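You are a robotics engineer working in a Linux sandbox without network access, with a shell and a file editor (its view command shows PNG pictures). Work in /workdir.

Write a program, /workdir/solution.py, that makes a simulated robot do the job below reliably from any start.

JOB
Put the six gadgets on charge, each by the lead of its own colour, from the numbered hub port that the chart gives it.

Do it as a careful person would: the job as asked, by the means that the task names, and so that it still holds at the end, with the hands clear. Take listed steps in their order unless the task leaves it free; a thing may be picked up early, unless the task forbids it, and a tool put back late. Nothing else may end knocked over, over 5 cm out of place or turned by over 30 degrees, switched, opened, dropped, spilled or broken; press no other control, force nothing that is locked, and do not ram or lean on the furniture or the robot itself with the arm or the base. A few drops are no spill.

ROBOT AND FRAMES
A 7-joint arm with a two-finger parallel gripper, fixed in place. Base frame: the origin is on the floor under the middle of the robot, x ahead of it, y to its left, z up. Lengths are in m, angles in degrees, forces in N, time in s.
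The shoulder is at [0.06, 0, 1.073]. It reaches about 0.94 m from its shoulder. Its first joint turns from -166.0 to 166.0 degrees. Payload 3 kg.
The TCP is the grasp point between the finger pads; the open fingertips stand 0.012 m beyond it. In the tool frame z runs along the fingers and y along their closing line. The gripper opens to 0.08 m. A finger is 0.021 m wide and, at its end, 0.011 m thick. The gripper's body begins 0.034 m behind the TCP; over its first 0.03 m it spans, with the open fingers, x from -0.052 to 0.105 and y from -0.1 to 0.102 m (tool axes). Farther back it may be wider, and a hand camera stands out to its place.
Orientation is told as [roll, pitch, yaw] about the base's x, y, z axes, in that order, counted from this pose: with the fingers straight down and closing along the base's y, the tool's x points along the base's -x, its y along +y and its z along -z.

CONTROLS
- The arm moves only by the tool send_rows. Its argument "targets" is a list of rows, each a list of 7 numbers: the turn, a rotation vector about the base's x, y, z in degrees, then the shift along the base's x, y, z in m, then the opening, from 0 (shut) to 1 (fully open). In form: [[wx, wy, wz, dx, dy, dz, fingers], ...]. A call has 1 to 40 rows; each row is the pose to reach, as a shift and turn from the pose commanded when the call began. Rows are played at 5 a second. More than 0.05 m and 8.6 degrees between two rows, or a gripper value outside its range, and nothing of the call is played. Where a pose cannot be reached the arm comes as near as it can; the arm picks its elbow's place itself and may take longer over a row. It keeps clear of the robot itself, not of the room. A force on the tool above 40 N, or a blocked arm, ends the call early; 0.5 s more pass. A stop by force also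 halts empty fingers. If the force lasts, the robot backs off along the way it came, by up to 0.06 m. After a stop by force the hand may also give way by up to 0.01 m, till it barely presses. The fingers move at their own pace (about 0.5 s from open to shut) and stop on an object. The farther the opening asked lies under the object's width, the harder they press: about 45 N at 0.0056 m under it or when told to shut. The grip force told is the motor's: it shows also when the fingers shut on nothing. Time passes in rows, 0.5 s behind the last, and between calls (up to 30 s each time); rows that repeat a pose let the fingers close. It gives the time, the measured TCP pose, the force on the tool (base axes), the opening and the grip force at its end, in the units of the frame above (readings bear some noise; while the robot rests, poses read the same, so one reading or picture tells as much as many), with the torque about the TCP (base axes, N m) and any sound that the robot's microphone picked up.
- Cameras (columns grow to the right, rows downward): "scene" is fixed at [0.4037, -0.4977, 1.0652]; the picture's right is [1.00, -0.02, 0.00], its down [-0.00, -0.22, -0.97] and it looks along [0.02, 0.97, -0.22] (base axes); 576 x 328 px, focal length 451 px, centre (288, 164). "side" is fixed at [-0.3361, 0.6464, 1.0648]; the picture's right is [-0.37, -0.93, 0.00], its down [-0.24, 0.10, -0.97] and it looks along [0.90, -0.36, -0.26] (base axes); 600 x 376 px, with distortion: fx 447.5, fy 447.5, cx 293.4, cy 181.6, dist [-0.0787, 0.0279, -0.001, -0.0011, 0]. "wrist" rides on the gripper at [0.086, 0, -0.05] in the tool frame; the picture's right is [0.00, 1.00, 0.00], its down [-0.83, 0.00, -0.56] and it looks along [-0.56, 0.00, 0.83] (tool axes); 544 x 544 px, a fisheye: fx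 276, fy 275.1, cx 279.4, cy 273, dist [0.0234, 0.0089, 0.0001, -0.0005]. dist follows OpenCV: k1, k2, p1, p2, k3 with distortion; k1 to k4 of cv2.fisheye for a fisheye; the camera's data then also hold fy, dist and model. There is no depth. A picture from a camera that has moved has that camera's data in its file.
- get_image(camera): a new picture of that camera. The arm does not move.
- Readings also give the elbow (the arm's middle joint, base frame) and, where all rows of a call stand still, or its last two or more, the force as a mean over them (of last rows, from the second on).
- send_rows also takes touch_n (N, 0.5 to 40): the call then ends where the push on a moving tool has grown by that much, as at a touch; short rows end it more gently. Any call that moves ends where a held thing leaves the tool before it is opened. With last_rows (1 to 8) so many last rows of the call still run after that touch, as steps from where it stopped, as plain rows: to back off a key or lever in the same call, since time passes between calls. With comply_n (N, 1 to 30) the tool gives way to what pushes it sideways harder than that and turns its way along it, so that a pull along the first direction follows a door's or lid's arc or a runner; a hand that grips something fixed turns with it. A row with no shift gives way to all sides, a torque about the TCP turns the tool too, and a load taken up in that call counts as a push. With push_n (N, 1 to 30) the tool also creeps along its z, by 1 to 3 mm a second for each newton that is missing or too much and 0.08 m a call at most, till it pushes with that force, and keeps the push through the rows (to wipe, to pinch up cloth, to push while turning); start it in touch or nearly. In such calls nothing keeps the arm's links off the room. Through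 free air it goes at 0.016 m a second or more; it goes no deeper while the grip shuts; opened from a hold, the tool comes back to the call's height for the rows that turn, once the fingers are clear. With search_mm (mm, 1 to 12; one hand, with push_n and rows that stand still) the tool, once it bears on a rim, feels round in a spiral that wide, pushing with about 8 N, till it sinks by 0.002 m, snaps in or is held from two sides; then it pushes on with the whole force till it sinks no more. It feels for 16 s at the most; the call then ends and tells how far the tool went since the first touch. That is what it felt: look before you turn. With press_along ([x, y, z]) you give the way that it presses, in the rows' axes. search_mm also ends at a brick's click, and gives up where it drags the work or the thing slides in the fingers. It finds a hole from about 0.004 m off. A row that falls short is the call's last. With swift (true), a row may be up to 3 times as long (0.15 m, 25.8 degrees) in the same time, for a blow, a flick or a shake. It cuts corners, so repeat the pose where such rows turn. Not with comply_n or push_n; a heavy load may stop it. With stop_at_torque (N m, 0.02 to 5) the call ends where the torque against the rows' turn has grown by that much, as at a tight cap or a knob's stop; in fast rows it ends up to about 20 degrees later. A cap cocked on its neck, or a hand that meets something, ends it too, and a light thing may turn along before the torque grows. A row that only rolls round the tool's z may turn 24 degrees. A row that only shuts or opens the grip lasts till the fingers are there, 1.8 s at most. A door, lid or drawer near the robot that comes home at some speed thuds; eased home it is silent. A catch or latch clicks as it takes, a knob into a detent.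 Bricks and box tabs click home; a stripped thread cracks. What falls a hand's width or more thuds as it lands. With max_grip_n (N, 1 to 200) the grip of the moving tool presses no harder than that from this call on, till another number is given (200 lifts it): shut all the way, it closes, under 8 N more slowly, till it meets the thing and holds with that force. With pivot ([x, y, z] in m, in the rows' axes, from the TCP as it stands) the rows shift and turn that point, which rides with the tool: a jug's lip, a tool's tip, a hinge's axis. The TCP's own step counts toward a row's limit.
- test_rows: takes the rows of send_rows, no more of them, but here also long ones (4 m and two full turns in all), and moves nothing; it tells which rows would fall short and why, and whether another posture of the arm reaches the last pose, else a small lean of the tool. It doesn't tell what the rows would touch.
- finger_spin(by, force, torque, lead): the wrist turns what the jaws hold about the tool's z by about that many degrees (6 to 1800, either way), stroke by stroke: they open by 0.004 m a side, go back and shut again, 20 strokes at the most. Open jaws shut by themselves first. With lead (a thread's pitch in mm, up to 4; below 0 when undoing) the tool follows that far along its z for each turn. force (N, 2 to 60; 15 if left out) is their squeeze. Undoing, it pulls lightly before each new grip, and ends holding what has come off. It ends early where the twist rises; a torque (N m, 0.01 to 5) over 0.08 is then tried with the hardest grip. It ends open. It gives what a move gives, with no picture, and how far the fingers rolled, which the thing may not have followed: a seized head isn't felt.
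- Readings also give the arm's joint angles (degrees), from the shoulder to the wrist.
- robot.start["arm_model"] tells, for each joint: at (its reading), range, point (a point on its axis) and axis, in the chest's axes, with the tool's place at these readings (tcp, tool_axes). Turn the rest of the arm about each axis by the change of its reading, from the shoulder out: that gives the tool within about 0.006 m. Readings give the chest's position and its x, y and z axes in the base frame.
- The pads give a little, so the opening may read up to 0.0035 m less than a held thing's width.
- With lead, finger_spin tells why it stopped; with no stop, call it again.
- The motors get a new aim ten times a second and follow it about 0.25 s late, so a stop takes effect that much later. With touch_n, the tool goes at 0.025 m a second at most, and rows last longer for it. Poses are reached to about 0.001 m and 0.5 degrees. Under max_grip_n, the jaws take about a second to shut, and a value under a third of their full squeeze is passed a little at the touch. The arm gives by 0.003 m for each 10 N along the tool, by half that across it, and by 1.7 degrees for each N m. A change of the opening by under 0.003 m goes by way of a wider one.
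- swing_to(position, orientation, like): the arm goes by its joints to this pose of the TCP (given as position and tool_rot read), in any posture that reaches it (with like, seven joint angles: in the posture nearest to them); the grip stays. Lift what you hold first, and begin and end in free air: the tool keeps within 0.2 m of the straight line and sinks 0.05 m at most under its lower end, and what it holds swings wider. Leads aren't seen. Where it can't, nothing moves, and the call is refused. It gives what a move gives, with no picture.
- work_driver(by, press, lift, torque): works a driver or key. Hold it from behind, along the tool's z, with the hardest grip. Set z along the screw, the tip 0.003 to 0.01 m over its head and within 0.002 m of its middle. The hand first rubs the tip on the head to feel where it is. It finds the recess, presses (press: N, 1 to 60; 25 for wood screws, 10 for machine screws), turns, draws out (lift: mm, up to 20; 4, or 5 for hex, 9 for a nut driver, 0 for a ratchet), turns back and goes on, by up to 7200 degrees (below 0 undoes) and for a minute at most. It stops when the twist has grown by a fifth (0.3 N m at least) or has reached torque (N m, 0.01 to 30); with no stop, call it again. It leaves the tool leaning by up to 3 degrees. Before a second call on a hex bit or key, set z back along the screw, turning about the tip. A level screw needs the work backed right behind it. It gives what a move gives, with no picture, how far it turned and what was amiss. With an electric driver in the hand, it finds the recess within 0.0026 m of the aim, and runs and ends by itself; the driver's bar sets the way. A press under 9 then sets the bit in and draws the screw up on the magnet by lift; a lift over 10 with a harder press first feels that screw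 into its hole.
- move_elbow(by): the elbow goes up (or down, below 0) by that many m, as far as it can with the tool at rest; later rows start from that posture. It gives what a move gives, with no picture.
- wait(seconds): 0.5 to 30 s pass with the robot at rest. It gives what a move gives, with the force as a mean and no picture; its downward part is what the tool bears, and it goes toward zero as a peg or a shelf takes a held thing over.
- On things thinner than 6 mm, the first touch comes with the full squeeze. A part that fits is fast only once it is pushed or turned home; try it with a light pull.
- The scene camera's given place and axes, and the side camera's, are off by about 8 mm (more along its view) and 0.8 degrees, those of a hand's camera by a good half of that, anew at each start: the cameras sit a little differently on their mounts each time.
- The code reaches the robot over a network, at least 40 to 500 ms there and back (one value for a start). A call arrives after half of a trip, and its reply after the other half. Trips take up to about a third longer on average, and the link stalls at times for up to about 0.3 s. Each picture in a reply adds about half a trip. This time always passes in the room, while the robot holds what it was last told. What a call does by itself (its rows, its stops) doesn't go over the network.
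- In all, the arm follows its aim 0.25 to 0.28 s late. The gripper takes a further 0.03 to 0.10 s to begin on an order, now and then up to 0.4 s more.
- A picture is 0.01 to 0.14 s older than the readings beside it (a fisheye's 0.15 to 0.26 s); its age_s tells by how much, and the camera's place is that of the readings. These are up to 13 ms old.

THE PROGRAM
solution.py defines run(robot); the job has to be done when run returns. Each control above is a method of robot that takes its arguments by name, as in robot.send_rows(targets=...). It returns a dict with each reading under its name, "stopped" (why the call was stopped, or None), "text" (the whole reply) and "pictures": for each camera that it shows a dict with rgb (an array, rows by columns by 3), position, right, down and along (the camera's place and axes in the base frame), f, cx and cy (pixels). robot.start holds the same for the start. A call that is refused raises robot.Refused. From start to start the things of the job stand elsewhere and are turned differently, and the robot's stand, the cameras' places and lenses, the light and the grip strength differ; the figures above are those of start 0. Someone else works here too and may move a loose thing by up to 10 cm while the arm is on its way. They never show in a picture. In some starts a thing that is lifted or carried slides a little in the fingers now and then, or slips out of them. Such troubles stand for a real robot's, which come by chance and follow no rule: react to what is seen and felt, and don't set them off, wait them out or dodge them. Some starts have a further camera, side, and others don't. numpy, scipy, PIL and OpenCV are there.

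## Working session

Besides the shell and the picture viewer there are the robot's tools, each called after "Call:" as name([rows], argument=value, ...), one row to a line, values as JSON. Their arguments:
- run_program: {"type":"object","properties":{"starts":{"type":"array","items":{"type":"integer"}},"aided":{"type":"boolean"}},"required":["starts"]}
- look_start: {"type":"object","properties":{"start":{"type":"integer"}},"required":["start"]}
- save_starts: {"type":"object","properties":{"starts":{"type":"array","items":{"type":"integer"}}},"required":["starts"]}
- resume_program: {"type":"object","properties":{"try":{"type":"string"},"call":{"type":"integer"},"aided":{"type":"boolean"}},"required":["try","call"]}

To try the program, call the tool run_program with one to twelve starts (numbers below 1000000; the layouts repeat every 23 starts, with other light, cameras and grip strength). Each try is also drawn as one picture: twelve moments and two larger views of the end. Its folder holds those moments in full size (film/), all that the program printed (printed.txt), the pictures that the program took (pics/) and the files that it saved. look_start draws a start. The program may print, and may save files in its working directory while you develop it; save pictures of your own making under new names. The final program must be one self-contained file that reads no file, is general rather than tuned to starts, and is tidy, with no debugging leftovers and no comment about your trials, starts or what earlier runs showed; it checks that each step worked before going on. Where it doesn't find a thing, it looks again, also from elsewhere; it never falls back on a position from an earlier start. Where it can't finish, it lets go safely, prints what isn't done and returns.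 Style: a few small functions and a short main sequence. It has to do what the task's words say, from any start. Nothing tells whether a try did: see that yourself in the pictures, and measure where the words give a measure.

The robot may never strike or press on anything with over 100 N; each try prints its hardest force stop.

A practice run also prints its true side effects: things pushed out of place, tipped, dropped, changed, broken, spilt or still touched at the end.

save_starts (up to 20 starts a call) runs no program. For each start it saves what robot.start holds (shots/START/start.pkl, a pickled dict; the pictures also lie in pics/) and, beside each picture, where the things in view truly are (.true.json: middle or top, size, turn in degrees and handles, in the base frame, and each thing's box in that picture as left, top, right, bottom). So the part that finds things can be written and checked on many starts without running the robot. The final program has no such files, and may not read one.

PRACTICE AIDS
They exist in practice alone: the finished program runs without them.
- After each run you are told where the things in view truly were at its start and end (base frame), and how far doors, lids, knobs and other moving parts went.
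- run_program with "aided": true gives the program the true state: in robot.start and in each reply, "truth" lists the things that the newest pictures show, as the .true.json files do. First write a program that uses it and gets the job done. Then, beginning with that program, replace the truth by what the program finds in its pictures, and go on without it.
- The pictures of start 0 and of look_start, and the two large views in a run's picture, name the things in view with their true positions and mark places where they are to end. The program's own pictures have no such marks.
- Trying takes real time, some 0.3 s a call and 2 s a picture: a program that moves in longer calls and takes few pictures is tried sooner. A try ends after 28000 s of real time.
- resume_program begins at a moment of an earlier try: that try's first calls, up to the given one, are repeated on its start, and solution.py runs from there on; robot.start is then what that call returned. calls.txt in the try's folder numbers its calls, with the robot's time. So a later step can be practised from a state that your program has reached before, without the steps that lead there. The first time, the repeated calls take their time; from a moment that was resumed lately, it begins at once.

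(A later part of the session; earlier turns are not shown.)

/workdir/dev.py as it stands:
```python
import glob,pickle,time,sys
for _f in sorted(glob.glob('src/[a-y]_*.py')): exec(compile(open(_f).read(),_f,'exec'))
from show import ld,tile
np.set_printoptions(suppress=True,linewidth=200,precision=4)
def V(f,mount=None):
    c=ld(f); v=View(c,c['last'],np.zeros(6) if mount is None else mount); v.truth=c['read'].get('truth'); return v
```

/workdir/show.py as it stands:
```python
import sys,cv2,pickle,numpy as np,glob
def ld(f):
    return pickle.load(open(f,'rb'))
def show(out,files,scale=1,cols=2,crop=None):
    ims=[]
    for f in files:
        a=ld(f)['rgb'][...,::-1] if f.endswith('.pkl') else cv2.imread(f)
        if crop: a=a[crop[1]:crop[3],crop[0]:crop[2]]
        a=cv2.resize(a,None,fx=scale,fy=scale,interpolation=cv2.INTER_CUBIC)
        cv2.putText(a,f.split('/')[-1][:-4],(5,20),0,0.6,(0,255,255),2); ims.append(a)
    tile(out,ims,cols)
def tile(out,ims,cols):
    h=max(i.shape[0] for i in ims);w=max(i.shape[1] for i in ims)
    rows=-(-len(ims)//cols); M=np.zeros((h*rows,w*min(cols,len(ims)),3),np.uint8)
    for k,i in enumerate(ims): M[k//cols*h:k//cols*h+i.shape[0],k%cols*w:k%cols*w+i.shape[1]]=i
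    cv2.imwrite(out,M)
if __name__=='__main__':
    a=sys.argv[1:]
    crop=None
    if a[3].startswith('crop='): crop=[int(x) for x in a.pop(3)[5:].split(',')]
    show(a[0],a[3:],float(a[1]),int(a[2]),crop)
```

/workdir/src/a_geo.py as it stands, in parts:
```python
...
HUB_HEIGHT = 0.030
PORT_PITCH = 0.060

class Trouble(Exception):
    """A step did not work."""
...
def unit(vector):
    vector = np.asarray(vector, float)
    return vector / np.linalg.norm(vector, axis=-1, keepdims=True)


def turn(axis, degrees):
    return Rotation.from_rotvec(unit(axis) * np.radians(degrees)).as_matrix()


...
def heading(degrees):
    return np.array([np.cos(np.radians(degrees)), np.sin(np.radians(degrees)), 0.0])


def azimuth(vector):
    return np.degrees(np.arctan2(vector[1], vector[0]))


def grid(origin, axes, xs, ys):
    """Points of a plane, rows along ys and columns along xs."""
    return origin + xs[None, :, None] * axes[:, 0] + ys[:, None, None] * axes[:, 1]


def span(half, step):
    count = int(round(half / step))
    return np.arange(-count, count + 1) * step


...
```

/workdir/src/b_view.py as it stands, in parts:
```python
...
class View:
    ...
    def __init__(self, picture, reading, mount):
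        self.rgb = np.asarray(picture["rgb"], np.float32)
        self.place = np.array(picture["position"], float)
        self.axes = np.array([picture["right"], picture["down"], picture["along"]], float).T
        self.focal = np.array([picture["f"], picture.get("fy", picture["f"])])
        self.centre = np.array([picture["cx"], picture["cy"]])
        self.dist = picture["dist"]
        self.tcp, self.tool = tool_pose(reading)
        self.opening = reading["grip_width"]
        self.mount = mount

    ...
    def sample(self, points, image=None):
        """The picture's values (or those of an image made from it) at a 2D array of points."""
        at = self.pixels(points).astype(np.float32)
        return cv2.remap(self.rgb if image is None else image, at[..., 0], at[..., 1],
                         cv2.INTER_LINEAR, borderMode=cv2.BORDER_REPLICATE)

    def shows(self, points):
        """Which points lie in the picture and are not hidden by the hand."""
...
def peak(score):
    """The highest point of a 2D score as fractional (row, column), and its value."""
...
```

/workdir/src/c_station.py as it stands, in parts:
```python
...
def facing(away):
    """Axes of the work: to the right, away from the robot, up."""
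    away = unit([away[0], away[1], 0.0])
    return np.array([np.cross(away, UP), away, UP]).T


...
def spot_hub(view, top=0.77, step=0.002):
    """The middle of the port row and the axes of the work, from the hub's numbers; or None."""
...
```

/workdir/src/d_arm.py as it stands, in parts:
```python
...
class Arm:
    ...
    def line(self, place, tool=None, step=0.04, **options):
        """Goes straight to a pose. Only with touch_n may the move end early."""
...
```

Call:
run_program(starts=[0,6,21,22,3,20], aided=true)

```text
start 0: the program ran to its end; ended at 40 s after 24 calls; force stops 0; side effects: none; picture: runs/009_start0/film.png
truly, at the start (base frame, m): charging lead middle [0.45, 0.244, 0.742]; hub plug middle [0.492, 0.332, 0.744], turned -23.0 degrees; gadget plug middle [0.54, 0.311, 0.744], turned -23.0 degrees; charging lead middle [0.146, 0.497, 0.742]; hub plug middle [0.232, 0.563, 0.744], turned -67.0 degrees; gadget plug middle [0.252, 0.515, 0.744], turned -67.0 degrees; charging lead middle [0.534, 0.105, 0.742]; hub plug middle [0.624, 0.165, 0.744], turned -70.0 degrees; gadget plug middle [0.641, 0.116, 0.744], turned -70.0 degrees; charging lead middle [0.248, 0.389, 0.742]; hub plug middle [0.333, 0.456, 0.744], turned -66.0 degrees; gadget plug middle [0.354, 0.408, 0.744], turned -66.0 degrees; charging lead middle [0.357, 0.349, 0.742]; hub plug middle [0.423, 0.435, 0.744], turned -52.0 degrees; gadget plug middle [0.455, 0.394, 0.744], turned -52.0 degrees; charging lead middle [0.451, 0.166, 0.742]
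truly, at the end (base frame, m): charging lead middle [0.45, 0.244, 0.742]; hub plug middle [0.492, 0.332, 0.744], turned -23.0 degrees; gadget plug middle [0.54, 0.311, 0.744], turned -23.0 degrees; charging lead middle [0.146, 0.497, 0.742]; hub plug middle [0.232, 0.563, 0.744], turned -67.0 degrees; gadget plug middle [0.252, 0.515, 0.744], turned -67.0 degrees; charging lead middle [0.534, 0.105, 0.742]; hub plug middle [0.624, 0.165, 0.744], turned -70.0 degrees; gadget plug middle [0.641, 0.116, 0.744], turned -70.0 degrees; charging lead middle [0.248, 0.389, 0.742]; hub plug middle [0.333, 0.456, 0.744], turned -66.0 degrees; gadget plug middle [0.354, 0.408, 0.744], turned -66.0 degrees; charging lead middle [0.357, 0.349, 0.742]; hub plug middle [0.423, 0.435, 0.744], turned -52.0 degrees; gadget plug middle [0.455, 0.394, 0.744], turned -52.0 degrees; charging lead middle [0.451, 0.166, 0.742]
 # 5 t 6.4 [0.444, 0.3481, 1.0102] [0.1, 0.0, 45.4] F [-0.5, 0.6, -0.3] w 0.0798 q [ 35.  -1.   8. 129.   0.  52.  -4.] 
 # 7 t 9.1 [0.3656, 0.4828, 0.9404] [0.0, -0.1, 45.3] F [-0.5, 0.3, -0.5] w 0.0798 q [ 52.  14.   6. 122.  -2.  45.  14.] 
 # 9 t 12.0 [0.5791, 0.2702, 0.9398] [0.2, 0.0, 45.3] F [1.3, 0.7, -0.3] w 0.0798 q [ 30.  16.  -3. 119.   1.  46. -19.] 
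 # 11 t 14.8 [0.458, 0.3622, 0.9002] [-0.1, 24.8, 45.2] F [0.5, 0.5, -0.1] w 0.0798 q [ 41.  25.   2. 108.  -2.  72.  -1.] 
 # 14 t 21.0 [0.6425, 0.2641, 0.9501] [-0.5, 40.1, -135.3] F [-0.5, -0.3, 0.0] w 0.0798 q [ 31.  18.  -2. 121.  81.  12.  87.] 
 # 16 t 24.1 [0.5003, 0.4045, 0.9503] [0.1, 40.1, -134.8] F [-0.4, -0.4, 0.0] w 0.0798 q [ 54.  16.  -2. 123. 106.  -4.  79.] 
 # 18 t 27.1 [0.3576, 0.5455, 0.9494] [0.0, 40.1, -135.0] F [0.4, 0.2, -0.7] w 0.0798 q [ 82.  25.  -9. 109. 125. -18.  79.] 
 # 21 t 32.8 [0.2531, 0.3963, 0.8902] [0.0, 40.3, -134.6] F [0.2, -1.1, 0.0] w 0.0798 q [155.  32. -74. 145. 151.   6.  76.] 
 # 24 t 39.2 [0.4944, 0.1577, 0.89] [0.0, 40.2, -134.8] F [-0.2, 0.3, -0.4] w 0.0798 q [ 66.   4. -43. 148. 119.  19.  44.]

start 6: the program ran to its end; ended at 40 s after 26 calls; force stops 0; side effects: none; picture: runs/009_start6/film.png
truly, at the start (base frame, m): charging lead middle [0.465, 0.35, 0.743]; hub plug middle [0.507, 0.458, 0.744], turned -32.0 degrees; gadget plug middle [0.535, 0.417, 0.744], turned -28.0 degrees; charging lead middle [0.302, 0.634, 0.742]; hub plug middle [0.327, 0.74, 0.744], turned -27.0 degrees; gadget plug middle [0.373, 0.715, 0.744], turned -27.0 degrees; charging lead middle [0.611, 0.194, 0.742]; hub plug middle [0.669, 0.286, 0.744], turned -46.0 degrees; gadget plug middle [0.704, 0.248, 0.744], turned -46.0 degrees; charging lead middle [0.258, 0.449, 0.742]; hub plug middle [0.319, 0.538, 0.744], turned -48.0 degrees; gadget plug middle [0.353, 0.498, 0.744], turned -48.0 degrees; charging lead middle [0.356, 0.457, 0.742]; hub plug middle [0.424, 0.544, 0.744], turned -55.0 degrees; gadget plug middle [0.453, 0.501, 0.744], turned -55.0 degrees; charging lead middle [0.485,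 0.296, 0.743]
truly, at the end (base frame, m): charging lead middle [0.465, 0.35, 0.743]; hub plug middle [0.507, 0.458, 0.744], turned -32.0 degrees; gadget plug middle [0.535, 0.417, 0.744], turned -28.0 degrees; charging lead middle [0.302, 0.634, 0.742]; hub plug middle [0.327, 0.74, 0.744], turned -27.0 degrees; gadget plug middle [0.373, 0.715, 0.744], turned -27.0 degrees; charging lead middle [0.611, 0.194, 0.742]; hub plug middle [0.669, 0.286, 0.744], turned -46.0 degrees; gadget plug middle [0.704, 0.248, 0.744], turned -46.0 degrees; charging lead middle [0.258, 0.449, 0.742]; hub plug middle [0.319, 0.538, 0.744], turned -48.0 degrees; gadget plug middle [0.353, 0.498, 0.744], turned -48.0 degrees; charging lead middle [0.356, 0.457, 0.742]; hub plug middle [0.424, 0.544, 0.744], turned -55.0 degrees; gadget plug middle [0.453, 0.501, 0.744], turned -55.0 degrees; charging lead middle [0.485, 0.296, 0.743]
 # 6 t 7.3 [0.4811, 0.4603, 1.0102] [-0.1, 0.2, 45.2] F [0.0, -0.1, -0.6] w 0.0802 q [ 43.  16.   5. 106.  -2.  58.   3.] 
 # 8 t 9.5 [0.4029, 0.5947, 0.9401] [-0.1, 0.1, 45.2] F [0.1, -0.5, 0.2] w 0.0802 q [58. 32.  3. 93. -2. 55. 16.] 
 # 10 t 11.9 [0.6158, 0.3815, 0.94] [0.1, 0.0, 45.1] F [0.4, 0.2, -0.6] w 0.0802 q [ 36.  30.  -1.  97.   1.  54. -11.] 
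 # 12 t 14.3 [0.4952, 0.4739, 0.9003] [0.0, 24.9, 44.9] F [0.0, 0.1, 0.3] w 0.0802 q [47. 43.  0. 77.  1. 85.  2.] 
 # 15 t 19.5 [0.6799, 0.3745, 0.9505] [-0.2, 40.0, -135.3] F [-0.5, -0.4, -0.5] w 0.0802 q [ 59.  33. -28. 105.  78.  18. 105.] 
 # 19 t 28.4 [0.537, 0.5171, 0.95] [-0.1, 40.1, -135.0] F [0.2, 0.2, 0.7] w 0.0802 q [  33.   28.    9.  112.  -58.    0. -128.] 
 # 21 t 30.8 [0.3957, 0.6583, 0.9502] [0.1, 40.1, -135.1] F [-0.7, -0.7, -0.2] w 0.0802 q [  54.   32.    7.  103.  -63.   14. -108.] 
 # 23 t 33.8 [0.2906, 0.5093, 0.8897] [0.0, 40.1, -135.1] F [-0.1, 0.5, -0.1] w 0.0802 q [  54.   16.    7.  130. -114.   13.  -54.] 
 # 26 t 39.1 [0.5305, 0.2691, 0.8898] [0.1, 39.9, -134.9] F [0.0, 0.9, 0.9] w 0.0802 q [ -34.   32.   53.  128. -137.    3.  -82.]

start 21: the program ran to its end; ended at 39 s after 25 calls; force stops 0; side effects: none; picture: runs/009_start21/film.png
truly, at the start (base frame, m): charging lead middle [0.547, 0.274, 0.742]; hub plug middle [0.576, 0.378, 0.744], turned -29.0 degrees; gadget plug middle [0.621, 0.352, 0.744], turned -29.0 degrees; charging lead middle [0.293, 0.537, 0.742]; hub plug middle [0.368, 0.616, 0.744], turned -57.0 degrees; gadget plug middle [0.395, 0.572, 0.744], turned -57.0 degrees; charging lead middle [0.605, 0.064, 0.74]; hub plug middle [0.636, 0.167, 0.744], turned -31.0 degrees; gadget plug middle [0.681, 0.14, 0.744], turned -31.0 degrees; charging lead middle [0.37, 0.428, 0.742]; hub plug middle [0.432, 0.516, 0.744], turned -49.0 degrees; gadget plug middle [0.466, 0.476, 0.744], turned -49.0 degrees; charging lead middle [0.481, 0.359, 0.742]; hub plug middle [0.507, 0.464, 0.744], turned -28.0 degrees; gadget plug middle [0.552, 0.439, 0.744], turned -28.0 degrees; charging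 lead middle [0.623, 0.202, 0.742]
truly, at the end (base frame, m): charging lead middle [0.547, 0.274, 0.742]; hub plug middle [0.576, 0.378, 0.744], turned -29.0 degrees; gadget plug middle [0.621, 0.352, 0.744], turned -29.0 degrees; charging lead middle [0.293, 0.537, 0.742]; hub plug middle [0.368, 0.616, 0.744], turned -57.0 degrees; gadget plug middle [0.395, 0.572, 0.744], turned -57.0 degrees; charging lead middle [0.605, 0.064, 0.74]; hub plug middle [0.636, 0.167, 0.744], turned -31.0 degrees; gadget plug middle [0.681, 0.14, 0.744], turned -31.0 degrees; charging lead middle [0.37, 0.428, 0.742]; hub plug middle [0.432, 0.516, 0.744], turned -49.0 degrees; gadget plug middle [0.466, 0.476, 0.744], turned -49.0 degrees; charging lead middle [0.481, 0.359, 0.742]; hub plug middle [0.507, 0.464, 0.744], turned -28.0 degrees; gadget plug middle [0.552, 0.439, 0.744], turned -28.0 degrees; charging lead middle [0.623, 0.202, 0.742]
 # 5 t 6.3 [0.5478, 0.3868, 1.01] [0.1, 0.3, 45.0] F [0.3, 0.9, 0.1] w 0.08 q [ 41.  16.  -3. 106.   1.  58.  -7.] 
 # 7 t 8.0 [0.4694, 0.5206, 0.94] [-0.1, 0.2, 45.4] F [1.0, -0.4, -0.6] w 0.08 q [ 50.  28.   2. 100.  -1.  53.   7.] 
 # 9 t 10.0 [0.6828, 0.3088, 0.9395] [0.1, 0.0, 45.3] F [-1.4, 0.2, -0.1] w 0.08 q [ 28.  33.  -2.  90.   2.  56. -20.] 
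 # 11 t 12.7 [0.5623, 0.3995, 0.8996] [0.2, 25.0, 45.1] F [0.6, 0.2, -0.1] w 0.08 q [39. 43. -0. 77. -2. 84. -5.] 
 # 14 t 18.2 [0.746, 0.3031, 0.9494] [-0.3, 40.0, -134.8] F [-0.1, 0.1, -0.7] w 0.08 q [ 44.  35. -22.  99.  73.  23. 102.] 
 # 18 t 27.1 [0.6036, 0.4441, 0.9498] [-0.1, 39.9, -134.7] F [-0.1, 0.6, -0.5] w 0.08 q [  10.   31.   24.  113.  -55.    0. -143.] 
 # 20 t 30.1 [0.4625, 0.5837, 0.9497] [0.1, 39.9, -134.7] F [-1.2, 0.1, -0.3] w 0.08 q [  41.   28.   10.  109.  -68.    7. -112.] 
 # 22 t 33.2 [0.3572, 0.4344, 0.8898] [0.1, 40.0, -134.5] F [-1.4, 0.1, 0.7] w 0.08 q [  30.   14.   20.  133. -135.    9.  -45.] 
 # 25 t 38.6 [0.5975, 0.1964, 0.8899] [-0.1, 39.9, -134.8] F [0.3, 0.7, 0.0] w 0.08 q [ -33.   35.   41.  118. -133.   -9.  -93.]

start 22: the program ran to its end; ended at 36 s after 26 calls; force stops 0; side effects: none; picture: runs/009_start22/film.png
truly, at the start (base frame, m): charging lead middle [0.481, -0.226, 0.742]; hub plug middle [0.586, -0.199, 0.744], turned -89.0 degrees; gadget plug middle [0.585, -0.251, 0.744], turned -89.0 degrees; charging lead middle [0.506, 0.161, 0.742]; hub plug middle [0.608, 0.125, 0.744], turned -123.0 degrees; gadget plug middle [0.579, 0.082, 0.744], turned -123.0 degrees; charging lead middle [0.44, -0.387, 0.742]; hub plug middle [0.531, -0.327, 0.744], turned -71.0 degrees; gadget plug middle [0.547, -0.377, 0.744], turned -71.0 degrees; charging lead middle [0.412, -0.105, 0.742]; hub plug middle [0.479, -0.02, 0.744], turned -52.0 degrees; gadget plug middle [0.51, -0.061, 0.744], turned -52.0 degrees; charging lead middle [0.474, -0.091, 0.746]; hub plug middle [0.58, -0.079, 0.744], turned -98.0 degrees; gadget plug middle [0.572, -0.131, 0.744], turned -98.0 degrees; charging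 lead middle [0.496, -0.36, 0.747]
truly, at the end (base frame, m): charging lead middle [0.481, -0.226, 0.742]; hub plug middle [0.586, -0.199, 0.744], turned -89.0 degrees; gadget plug middle [0.585, -0.251, 0.744], turned -89.0 degrees; charging lead middle [0.506, 0.161, 0.742]; hub plug middle [0.608, 0.125, 0.744], turned -123.0 degrees; gadget plug middle [0.579, 0.082, 0.744], turned -123.0 degrees; charging lead middle [0.44, -0.387, 0.742]; hub plug middle [0.531, -0.327, 0.744], turned -71.0 degrees; gadget plug middle [0.547, -0.377, 0.744], turned -71.0 degrees; charging lead middle [0.412, -0.105, 0.742]; hub plug middle [0.479, -0.02, 0.744], turned -52.0 degrees; gadget plug middle [0.51, -0.061, 0.744], turned -52.0 degrees; charging lead middle [0.474, -0.091, 0.746]; hub plug middle [0.58, -0.079, 0.744], turned -98.0 degrees; gadget plug middle [0.572, -0.131, 0.744], turned -98.0 degrees; charging lead middle [0.496, -0.36, 0.747]
 # 6 t 8.1 [0.5794, -0.1658, 1.0097] [0.2, -0.1, 0.7] F [0.5, 0.2, 0.3] w 0.0797 q [ -6.   4. -12. 124.   1.  53. -19.] 
 # 8 t 9.8 [0.6172, -0.0136, 0.94] [-0.4, 0.3, 0.8] F [0.3, 0.5, 0.2] w 0.0797 q [ -1.  12.  -1. 124.  -0.  44.  -2.] 
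 # 10 t 12.7 [0.6214, -0.314, 0.9399] [-0.2, -0.1, 0.8] F [-0.6, 0.0, -0.2] w 0.0797 q [-27.  24.  -3. 105.   1.  50. -31.] 
 # 12 t 15.3 [0.5993, -0.1654, 0.9] [-0.1, 24.8, 0.6] F [-0.1, -0.2, -0.3] w 0.0797 q [-14.  28.  -2. 102.  -6.  73. -13.] 
 # 15 t 20.1 [0.6617, -0.3645, 0.9504] [-0.3, 40.0, -179.3] F [-1.0, -1.1, 0.4] w 0.0797 q [-26.  26.  -5. 109.  68.  24.  90.] 
 # 17 t 22.1 [0.6591, -0.1641, 0.9496] [0.0, 40.2, -179.3] F [-0.6, 0.1, 0.7] w 0.0797 q [-12.  16.   2. 124.  87.   6.  85.] 
 # 19 t 24.4 [0.6565, 0.036, 0.9494] [0.2, 40.1, -179.4] F [-0.2, -0.3, -0.3] w 0.0797 q [ 23.  18.  -9. 121. 114.  -7.  78.] 
 # 22 t 29.1 [0.4763, 0.003, 0.8894] [-0.1, 40.2, -179.5] F [-0.1, 0.1, 0.7] w 0.0797 q [103.  28. -88. 155. 141.  20.  66.] 
 # 26 t 35.6 [0.4811, -0.3372, 0.8903] [-0.1, 39.8, -179.3] F [-0.2, 0.2, 0.4] w 0.0797 q [ -8.  14. -32. 136.  95.  31.  56.]

start 3: the program ran to its end; ended at 37 s after 25 calls; force stops 0; side effects: none; picture: runs/009_start3/film.png
truly, at the start (base frame, m): charging lead middle [0.478, 0.214, 0.742]; hub plug middle [0.485, 0.322, 0.744], turned -18.0 degrees; gadget plug middle [0.535, 0.305, 0.744], turned -18.0 degrees; charging lead middle [0.3, 0.363, 0.745]; hub plug middle [0.311, 0.474, 0.744], turned -16.0 degrees; gadget plug middle [0.359, 0.45, 0.744], turned -20.0 degrees; charging lead middle [0.677, 0.095, 0.742]; hub plug middle [0.738, 0.184, 0.744], turned -48.0 degrees; gadget plug middle [0.772, 0.145, 0.744], turned -48.0 degrees; charging lead middle [0.335, 0.356, 0.743]; hub plug middle [0.421, 0.42, 0.744], turned -70.0 degrees; gadget plug middle [0.442, 0.372, 0.744], turned -66.0 degrees; charging lead middle [0.5, 0.279, 0.746]; hub plug middle [0.561, 0.368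, 0.744], turned -51.0 degrees; gadget plug middle [0.593, 0.327, 0.744], turned -51.0 degrees; charging lead middle [0.532, 0.118, 0.742]
truly, at the end (base frame, m): charging lead middle [0.478, 0.214, 0.742]; hub plug middle [0.485, 0.322, 0.744], turned -18.0 degrees; gadget plug middle [0.535, 0.305, 0.744], turned -18.0 degrees; charging lead middle [0.3, 0.363, 0.745]; hub plug middle [0.311, 0.474, 0.744], turned -16.0 degrees; gadget plug middle [0.359, 0.45, 0.744], turned -20.0 degrees; charging lead middle [0.677, 0.095, 0.742]; hub plug middle [0.738, 0.184, 0.744], turned -48.0 degrees; gadget plug middle [0.772, 0.145, 0.744], turned -48.0 degrees; charging lead middle [0.335, 0.356, 0.743]; hub plug middle [0.421, 0.42, 0.744], turned -70.0 degrees; gadget plug middle [0.442, 0.372, 0.744], turned -66.0 degrees; charging lead middle [0.5, 0.279, 0.746]; hub plug middle [0.561, 0.368, 0.744], turned -51.0 degrees; gadget plug middle [0.593, 0.327, 0.744], turned -51.0 degrees; charging lead middle [0.532, 0.118, 0.742]
 # 5 t 5.9 [0.5506, 0.3182, 1.0097] [0.0, 0.1, 44.4] F [-0.1, 0.5, -0.6] w 0.0801 q [ 30.  10.   3. 115.  -0.  55. -11.] 
 # 7 t 8.0 [0.4737, 0.4531, 0.9398] [-0.1, 0.0, 44.4] F [0.1, 0.1, -0.3] w 0.0801 q [ 44.  20.   4. 112.  -2.  48.   4.] 
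 # 9 t 10.3 [0.6841, 0.2378, 0.94] [0.1, 0.0, 44.4] F [0.1, -0.5, -0.5] w 0.0801 q [ 23.  28.  -2.  98.   2.  53. -24.] 
 # 11 t 13.1 [0.5646, 0.3311, 0.8999] [0.1, 24.8, 44.6] F [-0.2, -0.5, -0.2] w 0.0801 q [35. 35. -0. 91. -4. 78. -8.] 
 # 14 t 18.8 [0.7475, 0.2307, 0.9498] [-0.2, 39.8, -135.7] F [-0.3, -0.1, -0.2] w 0.0801 q [ 29.  30. -10. 105.  68.  21.  97.] 
 # 16 t 21.8 [0.6072, 0.3729, 0.9497] [-0.1, 40.0, -135.6] F [-0.4, 0.6, -0.6] w 0.0801 q [ 52.  22. -12. 117.  82.   6.  99.] 
 # 19 t 26.2 [0.4668, 0.5162, 0.9497] [-0.2, 40.0, -135.6] F [-0.3, 1.3, 0.0] w 0.0801 q [ 50.  29.  13. 101. 126. -19.  62.] 
 # 22 t 31.1 [0.3592, 0.3691, 0.8901] [0.2, 39.9, -135.5] F [0.8, -0.1, -0.6] w 0.0801 q [133.  28. -70. 142. 142.  12.  69.] 
 # 25 t 36.2 [0.5976, 0.1258, 0.8899] [-0.1, 40.2, -135.6] F [-0.1, -0.4, -0.3] w 0.0801 q [ 42.  16. -28. 134. 102.  25.  58.]

start 20: the program ran to its end; ended at 38 s after 24 calls; force stops 0; side effects: none; picture: runs/009_start20/film.png
truly, at the start (base frame, m): charging lead middle [0.546, 0.118, 0.742]; hub plug middle [0.589, 0.217, 0.744], turned -37.0 degrees; gadget plug middle [0.63, 0.185, 0.744], turned -37.0 degrees; charging lead middle [0.323, 0.438, 0.742]; hub plug middle [0.404, 0.509, 0.744], turned -62.0 degrees; gadget plug middle [0.428, 0.463, 0.744], turned -62.0 degrees; charging lead middle [0.607, -0.052, 0.742]; hub plug middle [0.666, 0.038, 0.744], turned -47.0 degrees; gadget plug middle [0.701, 0.0, 0.744], turned -47.0 degrees; charging lead middle [0.383, 0.216, 0.742]; hub plug middle [0.397, 0.323, 0.744], turned -21.0 degrees; gadget plug middle [0.445, 0.304, 0.744], turned -21.0 degrees; charging lead middle [0.478, 0.227, 0.742]; hub plug middle [0.542, 0.315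, 0.744], turned -50.0 degrees; gadget plug middle [0.575, 0.275, 0.744], turned -50.0 degrees; charging lead middle [0.591, 0.063, 0.742]
truly, at the end (base frame, m): charging lead middle [0.546, 0.118, 0.742]; hub plug middle [0.589, 0.217, 0.744], turned -37.0 degrees; gadget plug middle [0.63, 0.185, 0.744], turned -37.0 degrees; charging lead middle [0.323, 0.438, 0.742]; hub plug middle [0.404, 0.509, 0.744], turned -62.0 degrees; gadget plug middle [0.428, 0.463, 0.744], turned -62.0 degrees; charging lead middle [0.607, -0.052, 0.742]; hub plug middle [0.666, 0.038, 0.744], turned -47.0 degrees; gadget plug middle [0.701, 0.0, 0.744], turned -47.0 degrees; charging lead middle [0.383, 0.216, 0.742]; hub plug middle [0.397, 0.323, 0.744], turned -21.0 degrees; gadget plug middle [0.445, 0.304, 0.744], turned -21.0 degrees; charging lead middle [0.478, 0.227, 0.742]; hub plug middle [0.542, 0.315, 0.744], turned -50.0 degrees; gadget plug middle [0.575, 0.275, 0.744], turned -50.0 degrees; charging lead middle [0.591, 0.063, 0.742]
 # 4 t 5.3 [0.5526, 0.2462, 1.0104] [-0.1, -0.1, 45.2] F [0.3, 0.0, 1.3] w 0.0801 q [ 24.   4.   3. 123.  -0.  53. -18.] 
 # 6 t 7.8 [0.4737, 0.3797, 0.9396] [-0.1, 0.0, 45.3] F [0.1, 1.2, -0.4] w 0.0801 q [ 38.  12.   5. 124.  -2.  44.  -2.] 
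 # 8 t 10.4 [0.6877, 0.169, 0.94] [0.1, 0.0, 45.3] F [0.3, -0.2, -0.5] w 0.0801 q [ 15.  26.  -0. 103.   0.  51. -30.] 
 # 10 t 12.9 [0.5671, 0.2597, 0.9005] [-0.1, 24.7, 45.4] F [-1.1, 0.1, 0.1] w 0.0801 q [ 28.  29.   1. 101.  -8.  74. -12.] 
 # 13 t 18.6 [0.7517, 0.1615, 0.9498] [-0.2, 40.2, -134.8] F [-0.3, -0.2, -0.3] w 0.0801 q [ 18.  27.  -5. 107.  68.  24.  90.] 
 # 15 t 21.0 [0.6086, 0.3025, 0.9508] [0.2, 40.2, -134.9] F [0.2, -0.5, 0.5] w 0.0801 q [ 34.  17.   0. 123.  86.   6.  86.] 
 # 17 t 24.0 [0.4668, 0.4435, 0.95] [-0.1, 40.2, -134.9] F [0.7, -0.8, -0.7] w 0.0801 q [ 63.  18.  -5. 120. 113.  -8.  78.] 
 # 20 t 29.6 [0.3614, 0.2942, 0.8898] [0.2, 39.9, -134.5] F [-0.1, -0.2, -0.6] w 0.0801 q [144.  23. -87. 153. 143.  17.  60.] 
 # 24 t 37.1 [0.6035, 0.0552, 0.8903] [-0.2, 40.1, -134.9] F [-0.4, 0.0, -0.4] w 0.0801 q [ 34.  15. -30. 135.  95.  31.  56.]
```

```bash
cd /workdir; ls -l --time-style=full-iso runs/009_start*/{000,009}*.pkl | cut -c43-; python3 show.py v/a.png 0.9 3 runs/009_start6/00[1-9]*.pkl
```

```text
 08:44:04.051536241 +0000 runs/009_start0/000_sv.pkl
 08:44:45.216260472 +0000 runs/009_start0/009_c.pkl
 08:44:05.440322584 +0000 runs/009_start20/000_sv.pkl
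 08:44:45.364260477 +0000 runs/009_start20/009_c.pkl
 08:43:46.193113578 +0000 runs/009_start21/000_sv.pkl
 08:44:29.928259945 +0000 runs/009_start21/009_c.pkl
 08:43:48.031555506 +0000 runs/009_start22/000_sv.pkl
 08:44:29.359924422 +0000 runs/009_start22/009_c.pkl
 08:43:44.124258366 +0000 runs/009_start3/000_sv.pkl
 08:44:25.579701758 +0000 runs/009_start3/009_c.pkl
 08:43:45.918770679 +0000 runs/009_start6/000_sv.pkl
 08:44:29.033130856 +0000 runs/009_start6/009_c.pkl
```

View /workdir/v/a.png

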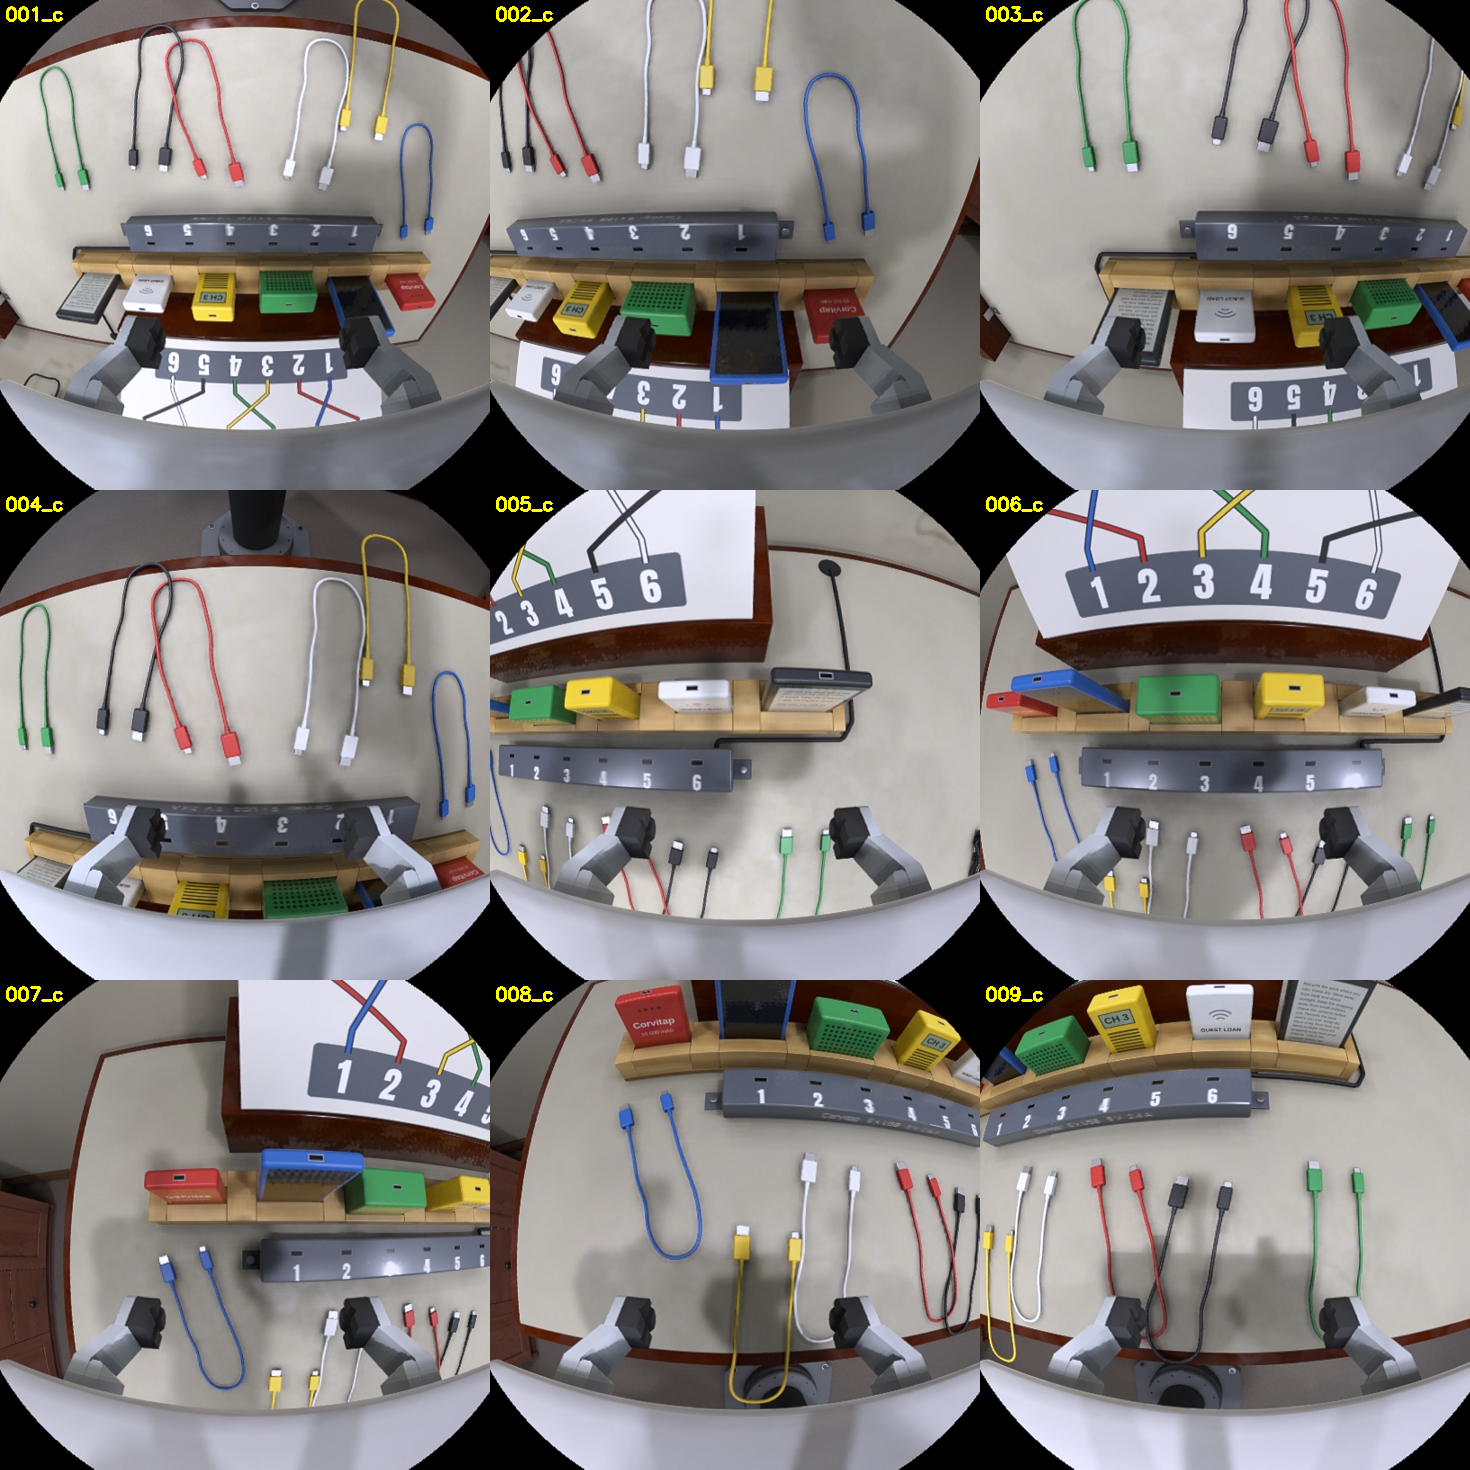

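```bash
cd /workdir; cat >> src/c_station.py <<'E'
def slot_score(view, middle, axes, reach, size, step=0.0005):
    """How much a level patch round middle looks like a dark slot with a light rim, point by point."""
    u, v = np.meshgrid(span(size[0] / 2 + 0.003, step), span(size[1] / 2 + 0.0025, step))
    edge = np.maximum(np.abs(u) - size[0] / 2, np.abs(v) - size[1] / 2)
    pattern = np.where(edge < 0, -1.0, np.where(edge < 0.001, 0.3, 0.0)).astype(np.float32)
    pattern = cv2.GaussianBlur(pattern, (0, 0), 0.0006 / step)
    us, vs = (span(half + step * (count // 2), step) for half, count in zip(reach, pattern.shape[::-1]))
    patch = view.sample(grid(middle, axes, us, vs), view.light)
    patch += 3.0 * (np.indices(patch.shape).sum(0) % 2).astype(np.float32)
    points = grid(middle, axes, span(reach[0], step), span(reach[1], step))
    return np.where(view.shows(points), cv2.matchTemplate(patch, pattern, cv2.TM_CCOEFF_NORMED), 0), points


def best_slot(view, score, points):
    """The pixel of the clearest slot in a score, or None."""
    at, value = peak(score)
    if value < 0.6 or min(at) == 0 or min(np.array(score.shape) - 1 - at) == 0:
        return None
    return view.pixels(np.array([ndimage.map_coordinates(points[..., k], at[:, None], order=1)[0] for k in range(3)]))


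def port_places(origin, axes):
    return origin + np.outer((np.arange(6) - 2.5) * PORT_PITCH, axes[:, 0])


def port_sightings(view, origin, axes, reach):
    """(view, port, pixel) of the ports; the row as a whole is sought within reach first."""
    ports = port_places(origin, axes)
    scores = [slot_score(view, port, axes, (reach, reach), PORT_SIZE) for port in ports]
    together = sum(ndimage.maximum_filter(score, 11) for score, _ in scores)
    shift = grid(0, axes, span(reach, 0.0005), span(reach, 0.0005))[np.unravel_index(
        np.argmax(cv2.blur(together.astype(np.float32), (7, 7))), together.shape)]
    pixels = [best_slot(view, *slot_score(view, port + shift, axes, (0.006, 0.005), PORT_SIZE)) for port in ports]
    return [(view, number, pixel) for number, pixel in enumerate(pixels) if pixel is not None]


def calibrate(views, origin, axes):
    """Fits the hub's place and the camera's mount to the ports as they show in the views."""
    mount, guess = views[0].mount, np.concatenate([origin, [azimuth(axes[:, 1])], views[0].mount])

    def errors(values):
        mount[:] = values[4:]
        ports = port_places(values[:3], facing(heading(values[3])))
        return np.concatenate([view.pixels(ports[number]) - pixel for view, number, pixel in seen]
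                              + [mount / np.repeat([0.02, 0.02], 3)])

    for reach in (0.022, 0.003):
        seen = [entry for view in views for entry in port_sightings(view, origin, axes, reach)]
        if len(seen) < 3 * len(views):
            raise Trouble("the hub's ports do not show")
        guess = least_squares(errors, guess, loss="cauchy", f_scale=1.5 if reach > 0.01 else 0.7, x_scale="jac").x
        origin, axes = guess[:3], facing(heading(guess[3]))
    if np.median(np.abs(errors(guess))) > 1.0:
        raise Trouble("the hub's ports do not fit together")
    DEBUG.update(err=errors(guess),seen=seen)
    return origin, axes


E
sed -i 's/^PORT_PITCH = 0.060/PORT_PITCH = 0.060\nPORT_SIZE = (0.013, 0.0055)\nSOCKET_SIZE = (0.009, 0.004)\nDEBUG = {}/' src/a_geo.py
sed -i 's/^        self.place = np.array(picture\["position"\], float)/        self.light = self.rgb.mean(-1)\n&/' src/b_view.py
cat > t1.py <<'E'
from dev import *
import dev
for pitch in (.058,.059,.06):
  dev.PORT_PITCH=pitch; print(pitch)
  for s in (0,3,6,20,21,22):
    m=np.zeros(6); vs=[V(f,m) for f in sorted(glob.glob(f'runs/009_start{s}/0*.pkl'))]
    O,A=spot_hub(vs[0]); t=time.time()
    O,A=calibrate(vs[1:],O,A); e=DEBUG['err'][:-6].reshape(-1,2)
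    print(s,O,round(azimuth(A[:,1]),2),(m[:3]*1000).round(1),np.degrees(m[3:]).round(2),len(e),np.median(abs(e)).round(2),np.sort(np.linalg.norm(e,axis=1))[-3:].round(1),round(time.time()-t,1))
E
python3 t1.py
```

```text
0.058
0 [0.5237 0.43   0.7707] 44.99 [ 3.2  5.5 -6.1] [ 0.05 -0.3   0.09] 51 0.42 [5.3 5.6 5.7] 1.7
3 [0.6288 0.3961 0.7707] 45.04 [ -4.4   3.1 -11.2] [ 0.07  0.26 -0.45] 50 0.63 [5.2 5.8 5.8] 1.6
6 [0.5574 0.5374 0.772 ] 44.99 [-0.8  0.4 -2.7] [-0.27  0.05 -0.02] 50 0.46 [5.5 5.6 5.7] 1.6
20 [0.6291 0.3262 0.7718] 45.04 [-0.1  1.3 -8.2] [-0.17  0.26  0.35] 50 0.52 [5.3 5.9 6. ] 1.8
21 [0.6289 0.4671 0.7724] 45.01 [-4.   2.8 -2.7] [-0.18  0.41  0.19] 51 0.52 [5.5 6.  6.1] 1.4
22 [ 0.675  -0.1656  0.7724] 0.0 [  7.   -2.  -12.5] [-0.03 -0.31  0.34] 48 0.54 [5.3 5.6 5.8] 1.3
0.059
0 [0.5237 0.4303 0.7701] 44.99 [ 2.8  5.1 -6. ] [-0.01 -0.23  0.09] 51 0.27 [2.6 2.9 3. ] 1.4
3 [0.6289 0.3962 0.7703] 45.06 [ -3.1   2.9 -11.2] [ 0.06  0.09 -0.46] 50 0.3 [2.3 2.7 3. ] 1.5
6 [0.5575 0.5374 0.7716] 45.0 [-0.1  0.2 -2.7] [-0.28 -0.03 -0.02] 50 0.32 [2.6 2.7 2.9] 1.2
20 [0.6293 0.3263 0.7712] 45.02 [-1.8  0.9 -8.1] [-0.21  0.5   0.34] 50 0.3 [2.6 2.7 3. ] 1.2
21 [0.6293 0.4671 0.7717] 45.04 [-2.8  2.7 -2.5] [-0.17  0.28  0.17] 51 0.34 [2.7 3.1 3.2] 1.2
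22 [ 0.6752 -0.1656  0.7719] -0.0 [  5.4  -2.  -12.5] [ 0.01 -0.07  0.34] 48 0.31 [2.6 2.6 2.6] 1.0
0.06
0 [0.524  0.4309 0.7688] 45.0 [ 2.7  4.1 -5.7] [-0.15 -0.21  0.09] 51 0.11 [0.5 0.5 0.7] 1.1
3 [0.6292 0.3966 0.7694] 45.06 [ -2.8   2.1 -11.3] [-0.08  0.05 -0.49] 50 0.09 [0.4 0.6 0.7] 1.0
6 [0.5578 0.5377 0.7709] 45.0 [ 0.  -0.4 -2.6] [-0.37 -0.04 -0.02] 50 0.09 [0.4 0.5 0.7] 1.2
20 [0.6296 0.3265 0.7704] 45.02 [-2.1  0.  -8.1] [-0.34  0.56  0.35] 50 0.11 [0.5 0.6 0.9] 1.5
21 [0.6296 0.4676 0.7705] 45.04 [-2.4  2.3 -2.1] [-0.19  0.24  0.15] 51 0.23 [0.8 0.8 1.7] 1.1
22 [ 0.6756 -0.1657  0.771 ] -0.01 [  5.3  -2.5 -12.5] [-0.06 -0.06  0.35] 48 0.1 [0.6 0.7 0.8] 1.0
```

```bash
cd /workdir; cat >> src/c_station.py <<'E'
def triangulate(sightings, guess):
    """The point that shows at the given (view, pixel)s, and its worst error in pixels."""
    fit = least_squares(lambda point: np.concatenate([view.pixels(point) - pixel for view, pixel in sightings]),
                        guess, x_scale=0.001)
    return fit.x, np.abs(fit.fun).max()


def socket_candidates(views, origin, axes, step=0.001):
    """Places behind the hub where several views agree on a slot, clearest first."""
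    middle, maps = origin + axes @ [0, 0.06, 0.085], []
    for view in views:
        score, _ = slot_score(view, middle, axes, (0.38, 0.06), SOCKET_SIZE, step / 2)
        maps.append((ndimage.maximum_filter(score, 3).astype(np.float32), (view.eye() - middle) @ axes))
    heights, us, vs = span(0.06, step), span(0.34, step), span(0.03, step)
    votes = np.zeros((len(heights), len(vs), len(us)), np.float32)
    for layer, height in zip(votes, heights):
        scores = []
        for score, eye in maps:
            scale = eye[2] / (eye[2] - height)
            warp = np.array([[2 * scale, 0, ((us[0] - eye[0]) * scale + eye[0] + 0.38) * 2 / step],
                             [0, 2 * scale, ((vs[0] - eye[1]) * scale + eye[1] + 0.06) * 2 / step]])
            scores.append(cv2.warpAffine(score, warp, layer.shape[::-1], flags=cv2.WARP_INVERSE_MAP + cv2.INTER_LINEAR))
        layer[:] = np.sort(scores, 0)[-2] + 0.1 * np.mean(scores, 0)
    tops = np.argwhere((votes == ndimage.maximum_filter(votes, 13)) & (votes > 0.55))
    tops = sorted(tops, key=lambda top: -votes[tuple(top)])
    DEBUG['votes']=[votes[tuple(top)] for top in tops]
    return [middle + axes @ [us[column], vs[row], heights[layer]] for layer, row, column in tops]


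def measure_socket(views, guess, axes):
    """The socket's place and the colour of the top round it, or None."""
    seen = [(view, best_slot(view, *slot_score(view, guess, axes, (0.003, 0.003), SOCKET_SIZE))) for view in views]
    seen = [(view, pixel) for view, pixel in seen if pixel is not None and unit(view.eye() - guess)[2] > 0.55]
    if len(seen) < 2:
        return None
    place, error = triangulate(seen, guess)
    beside = grid(place, axes, np.array([-16, -13, -10, 10, 13, 16]) / 1000, span(0.002, 0.002))
    nearest = max((view for view, _ in seen), key=lambda view: unit(view.eye() - place)[2])
    DEBUG['e']=(error,len(seen))
    return (place, np.median(nearest.sample(beside), (0, 1))) if error < 1.5 else None


E
cat > t1.py <<'E'
from dev import *
import dev
for s in (0,3,6,20,21,22):
  for sub in ([1,4,5,6,7],[1,5,6,7],range(1,10)):
    m=np.zeros(6); vs=[V(f,m) for f in sorted(glob.glob(f'runs/009_start{s}/0*.pkl'))]
    O,A=spot_hub(vs[0]); t=time.time()
    O,A=calibrate([vs[k] for k in sub],O,A)
    print(s,O,round(azimuth(A[:,1]),2),(m[:3]*1000).round(1),np.degrees(m[3:]).round(2))
  pickle.dump((O,A,m),open(f'runs/009_start{s}/cal.pk','wb'))
  t=time.time(); W=[vs[k] for k in (1,5,6,7)]; C=socket_candidates(W,O,A); print(round(time.time()-t,1))
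  if s in(0,6,22):
   for c,vt in list(zip(C,DEBUG['votes']))[:9]:
    r=measure_socket(W,c,A); print('   ',round(vt,2),((c-O)@A*1000).round(),r and (((r[0]-O)@A*1000).round(1),r[1].round(),np.round(DEBUG['e'],2)))
E
python3 t1.py
```

```text
0 [0.5239 0.4308 0.7692] 45.01 [ 2.8  3.8 -5.9] [-0.24 -0.22  0.08]
0 [0.5257 0.4323 0.7623] 45.03 [3.3 3.  1.2] [-0.05 -0.27  0.07]
0 [0.524  0.4309 0.7688] 45.0 [ 2.7  4.1 -5.7] [-0.15 -0.21  0.09]
1.5
    1.04 [53. 65. 78.] (array([52.6, 64.9, 78. ]), array([214., 175.,  41.], dtype=float32), array([0.17, 4.  ]))
    1.01 [-52.  65.  58.] (array([-52.4,  64.9,  58. ]), array([ 54., 113.,  57.], dtype=float32), array([0.34, 4.  ]))
    0.97 [-262.   65.   78.] (array([-262.5,   64.8,   78.1]), array([141.,  46.,  37.], dtype=float32), array([0.03, 2.  ]))
    0.97 [158.  65.  73.] (array([157.6,  65. ,  73. ]), array([211., 206., 189.], dtype=float32), array([0.07, 2.  ]))
    0.89 [-157.   65.  123.] (array([-157.3,   64.8,  123.1]), array([ 51.,  88., 145.], dtype=float32), array([0.08, 2.  ]))
    0.85 [104.  41. 145.] (array([104.1,  40.5, 146.1]), array([218., 213., 196.], dtype=float32), array([1.38, 2.  ]))
    0.74 [87. 76. 50.] (array([87.1, 75.8, 50.4]), array([125.,  94.,  33.], dtype=float32), array([0.84, 2.  ]))
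    0.73 [ 44.  30. 107.] None
    0.71 [280.  87.  55.] None
3 [0.6292 0.3967 0.7689] 45.02 [ -2.5   2.6 -10.8] [ 0.03  0.04 -0.43]
3 [0.6317 0.3991 0.7594] 45.02 [-2.4 -0.2 -1. ] [-0.01  0.03 -0.43]
3 [0.6292 0.3966 0.7694] 45.06 [ -2.8   2.1 -11.3] [-0.08  0.05 -0.49]
1.8
6 [0.5579 0.5378 0.7695] 44.97 [ 0.2  1.2 -1.3] [-0.04 -0.06  0.01]
6 [0.5584 0.5382 0.7678] 44.97 [0.3 0.9 0.4] [-0.02 -0.07  0.01]
6 [0.5578 0.5377 0.7709] 45.0 [ 0.  -0.4 -2.6] [-0.37 -0.04 -0.02]
1.7
    1.04 [53. 65. 78.] (array([52.7, 65. , 78. ]), array([223., 196.,  66.], dtype=float32), array([0.3, 4. ]))
    0.98 [-52.  65.  58.] (array([-52.4,  65.1,  57.8]), array([ 66., 139.,  87.], dtype=float32), array([0.3, 4. ]))
    0.98 [158.  65.  73.] (array([157.7,  64.9,  73.1]), array([222., 225., 240.], dtype=float32), array([0.19, 2.  ]))
    0.96 [-262.   65.   78.] (array([-262.4,   65.2,   77.9]), array([173.,  60.,  62.], dtype=float32), array([0.05, 2.  ]))
    0.95 [102.  44. 145.] (array([102.5,  44. , 144.4]), array([242., 212.,  69.], dtype=float32), array([1.14, 2.  ]))
    0.85 [-158.   65.  123.] (array([-157.4,   65.2,  122.9]), array([ 61., 107., 202.], dtype=float32), array([0.09, 2.  ]))
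    0.74 [288.  89.  41.] None
    0.69 [-50.  41.  79.] None
    0.67 [-44.  39.  47.] (array([-44.1,  38.9,  48.6]), array([157., 141., 100.], dtype=float32), array([0.18, 2.  ]))
20 [0.6299 0.3265 0.769 ] 45.07 [-2.3  1.8 -6.7] [0.02 0.61 0.33]
20 [0.6315 0.3282 0.7628] 45.06 [-2.5  0.  -0.4] [-0.01  0.63  0.33]
20 [0.6296 0.3265 0.7704] 45.02 [-2.1  0.  -8.1] [-0.34  0.56  0.35]
1.5
21 [0.6296 0.4676 0.77  ] 45.03 [-2.   1.7 -1.9] [-0.31  0.19  0.16]
21 [0.6302 0.4681 0.7674] 45.04 [-1.7  2.5  0.7] [-0.04  0.16  0.15]
21 [0.6296 0.4676 0.7705] 45.04 [-2.4  2.3 -2.1] [-0.19  0.24  0.15]
1.5
22 [ 0.6756 -0.1657  0.7705] 0.03 [  5.3  -1.7 -11.8] [ 0.11 -0.06  0.32]
22 [ 0.6793 -0.1656  0.7605] 0.03 [ 5.2 -4.3 -1.4] [ 0.09 -0.05  0.33]
22 [ 0.6756 -0.1657  0.771 ] -0.01 [  5.3  -2.5 -12.5] [-0.06 -0.06  0.35]
1.7
    1.04 [53. 65. 78.] (array([52.7, 65. , 78.1]), array([241., 208.,  63.], dtype=float32), array([0.43, 4.  ]))
    1.01 [-52.  65.  58.] (array([-52.3,  65. ,  58. ]), array([ 73., 148.,  82.], dtype=float32), array([0.38, 4.  ]))
    0.98 [158.  65.  74.] (array([157.7,  65. ,  73.4]), array([216., 219., 211.], dtype=float32), array([0.01, 2.  ]))
    0.94 [-262.   65.   78.] (array([-262.3,   65.1,   77.7]), array([170.,  60.,  54.], dtype=float32), array([0.13, 2.  ]))
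    0.85 [-157.   65.  122.] (array([-157.,   65.,  123.]), array([ 58.,  98., 164.], dtype=float32), array([0.11, 2.  ]))
    0.71 [272.  48.  89.] None
    0.71 [282.  80.  48.] None
    0.68 [ 10.  55. 114.] (array([ 10. ,  55.4, 113.4]), array([ 66., 143.,  77.], dtype=float32), array([1.31, 2.  ]))
    0.66 [-58.  89.  36.] (array([-57.5,  89. ,  35.7]), array([ 63., 103.,  65.], dtype=float32), array([0.27, 2.  ]))
```

```bash
cd /workdir; cat > t1.py <<'E'
from dev import *
O,A,m=ld('runs/009_start0/cal.pk'); vs=[V(f,m) for f in sorted(glob.glob(f'runs/009_start0/0*.pkl'))]
def pl(v0,tilt,us,ws):
    B=A@turn([1,0,0],90-tilt); return grid(O+A@[0,v0,.1],B,us,ws)
best=[]
for v0 in np.arange(.12,.24,.002):
  for tilt in range(0,50,2):
    P=pl(v0,tilt,span(.14,.002),span(.07,.002)+.02); e=0
    for a,b in((0,6),(1,6),(5,6),(7,6)):
        k=vs[a].shows(P)&vs[b].shows(P)
        e+=np.corrcoef(vs[a].sample(P,vs[a].light)[k],vs[b].sample(P,vs[b].light)[k])[0,1] if k.sum()>500 else 0
    best.append((e,v0,tilt))
best.sort(reverse=True); print(best[:3]); _,v0,tilt=best[0]
P=pl(v0,tilt,span(.3,.001),-span(.2,.001)+.1)
ims=[np.ascontiguousarray((vs[k].sample(P)*(.4+.6*vs[k].shows(P))[...,None])[...,::-1].astype(np.uint8)) for k in (0,6,5,1)]
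for im in ims:
    for k in range(0,400,20): cv2.line(im,(0,k),(12 if k%100 else 25,k),(255,0,0),1)
tile('v/a.png',ims,2)
E
python3 t1.py
```

```text
[(np.float64(3.915918467898474), np.float64(0.14600000000000002), 30), (np.float64(3.9113896297928528), np.float64(0.14800000000000002), 28), (np.float64(3.910142585904186), np.float64(0.14800000000000002), 30)]
```

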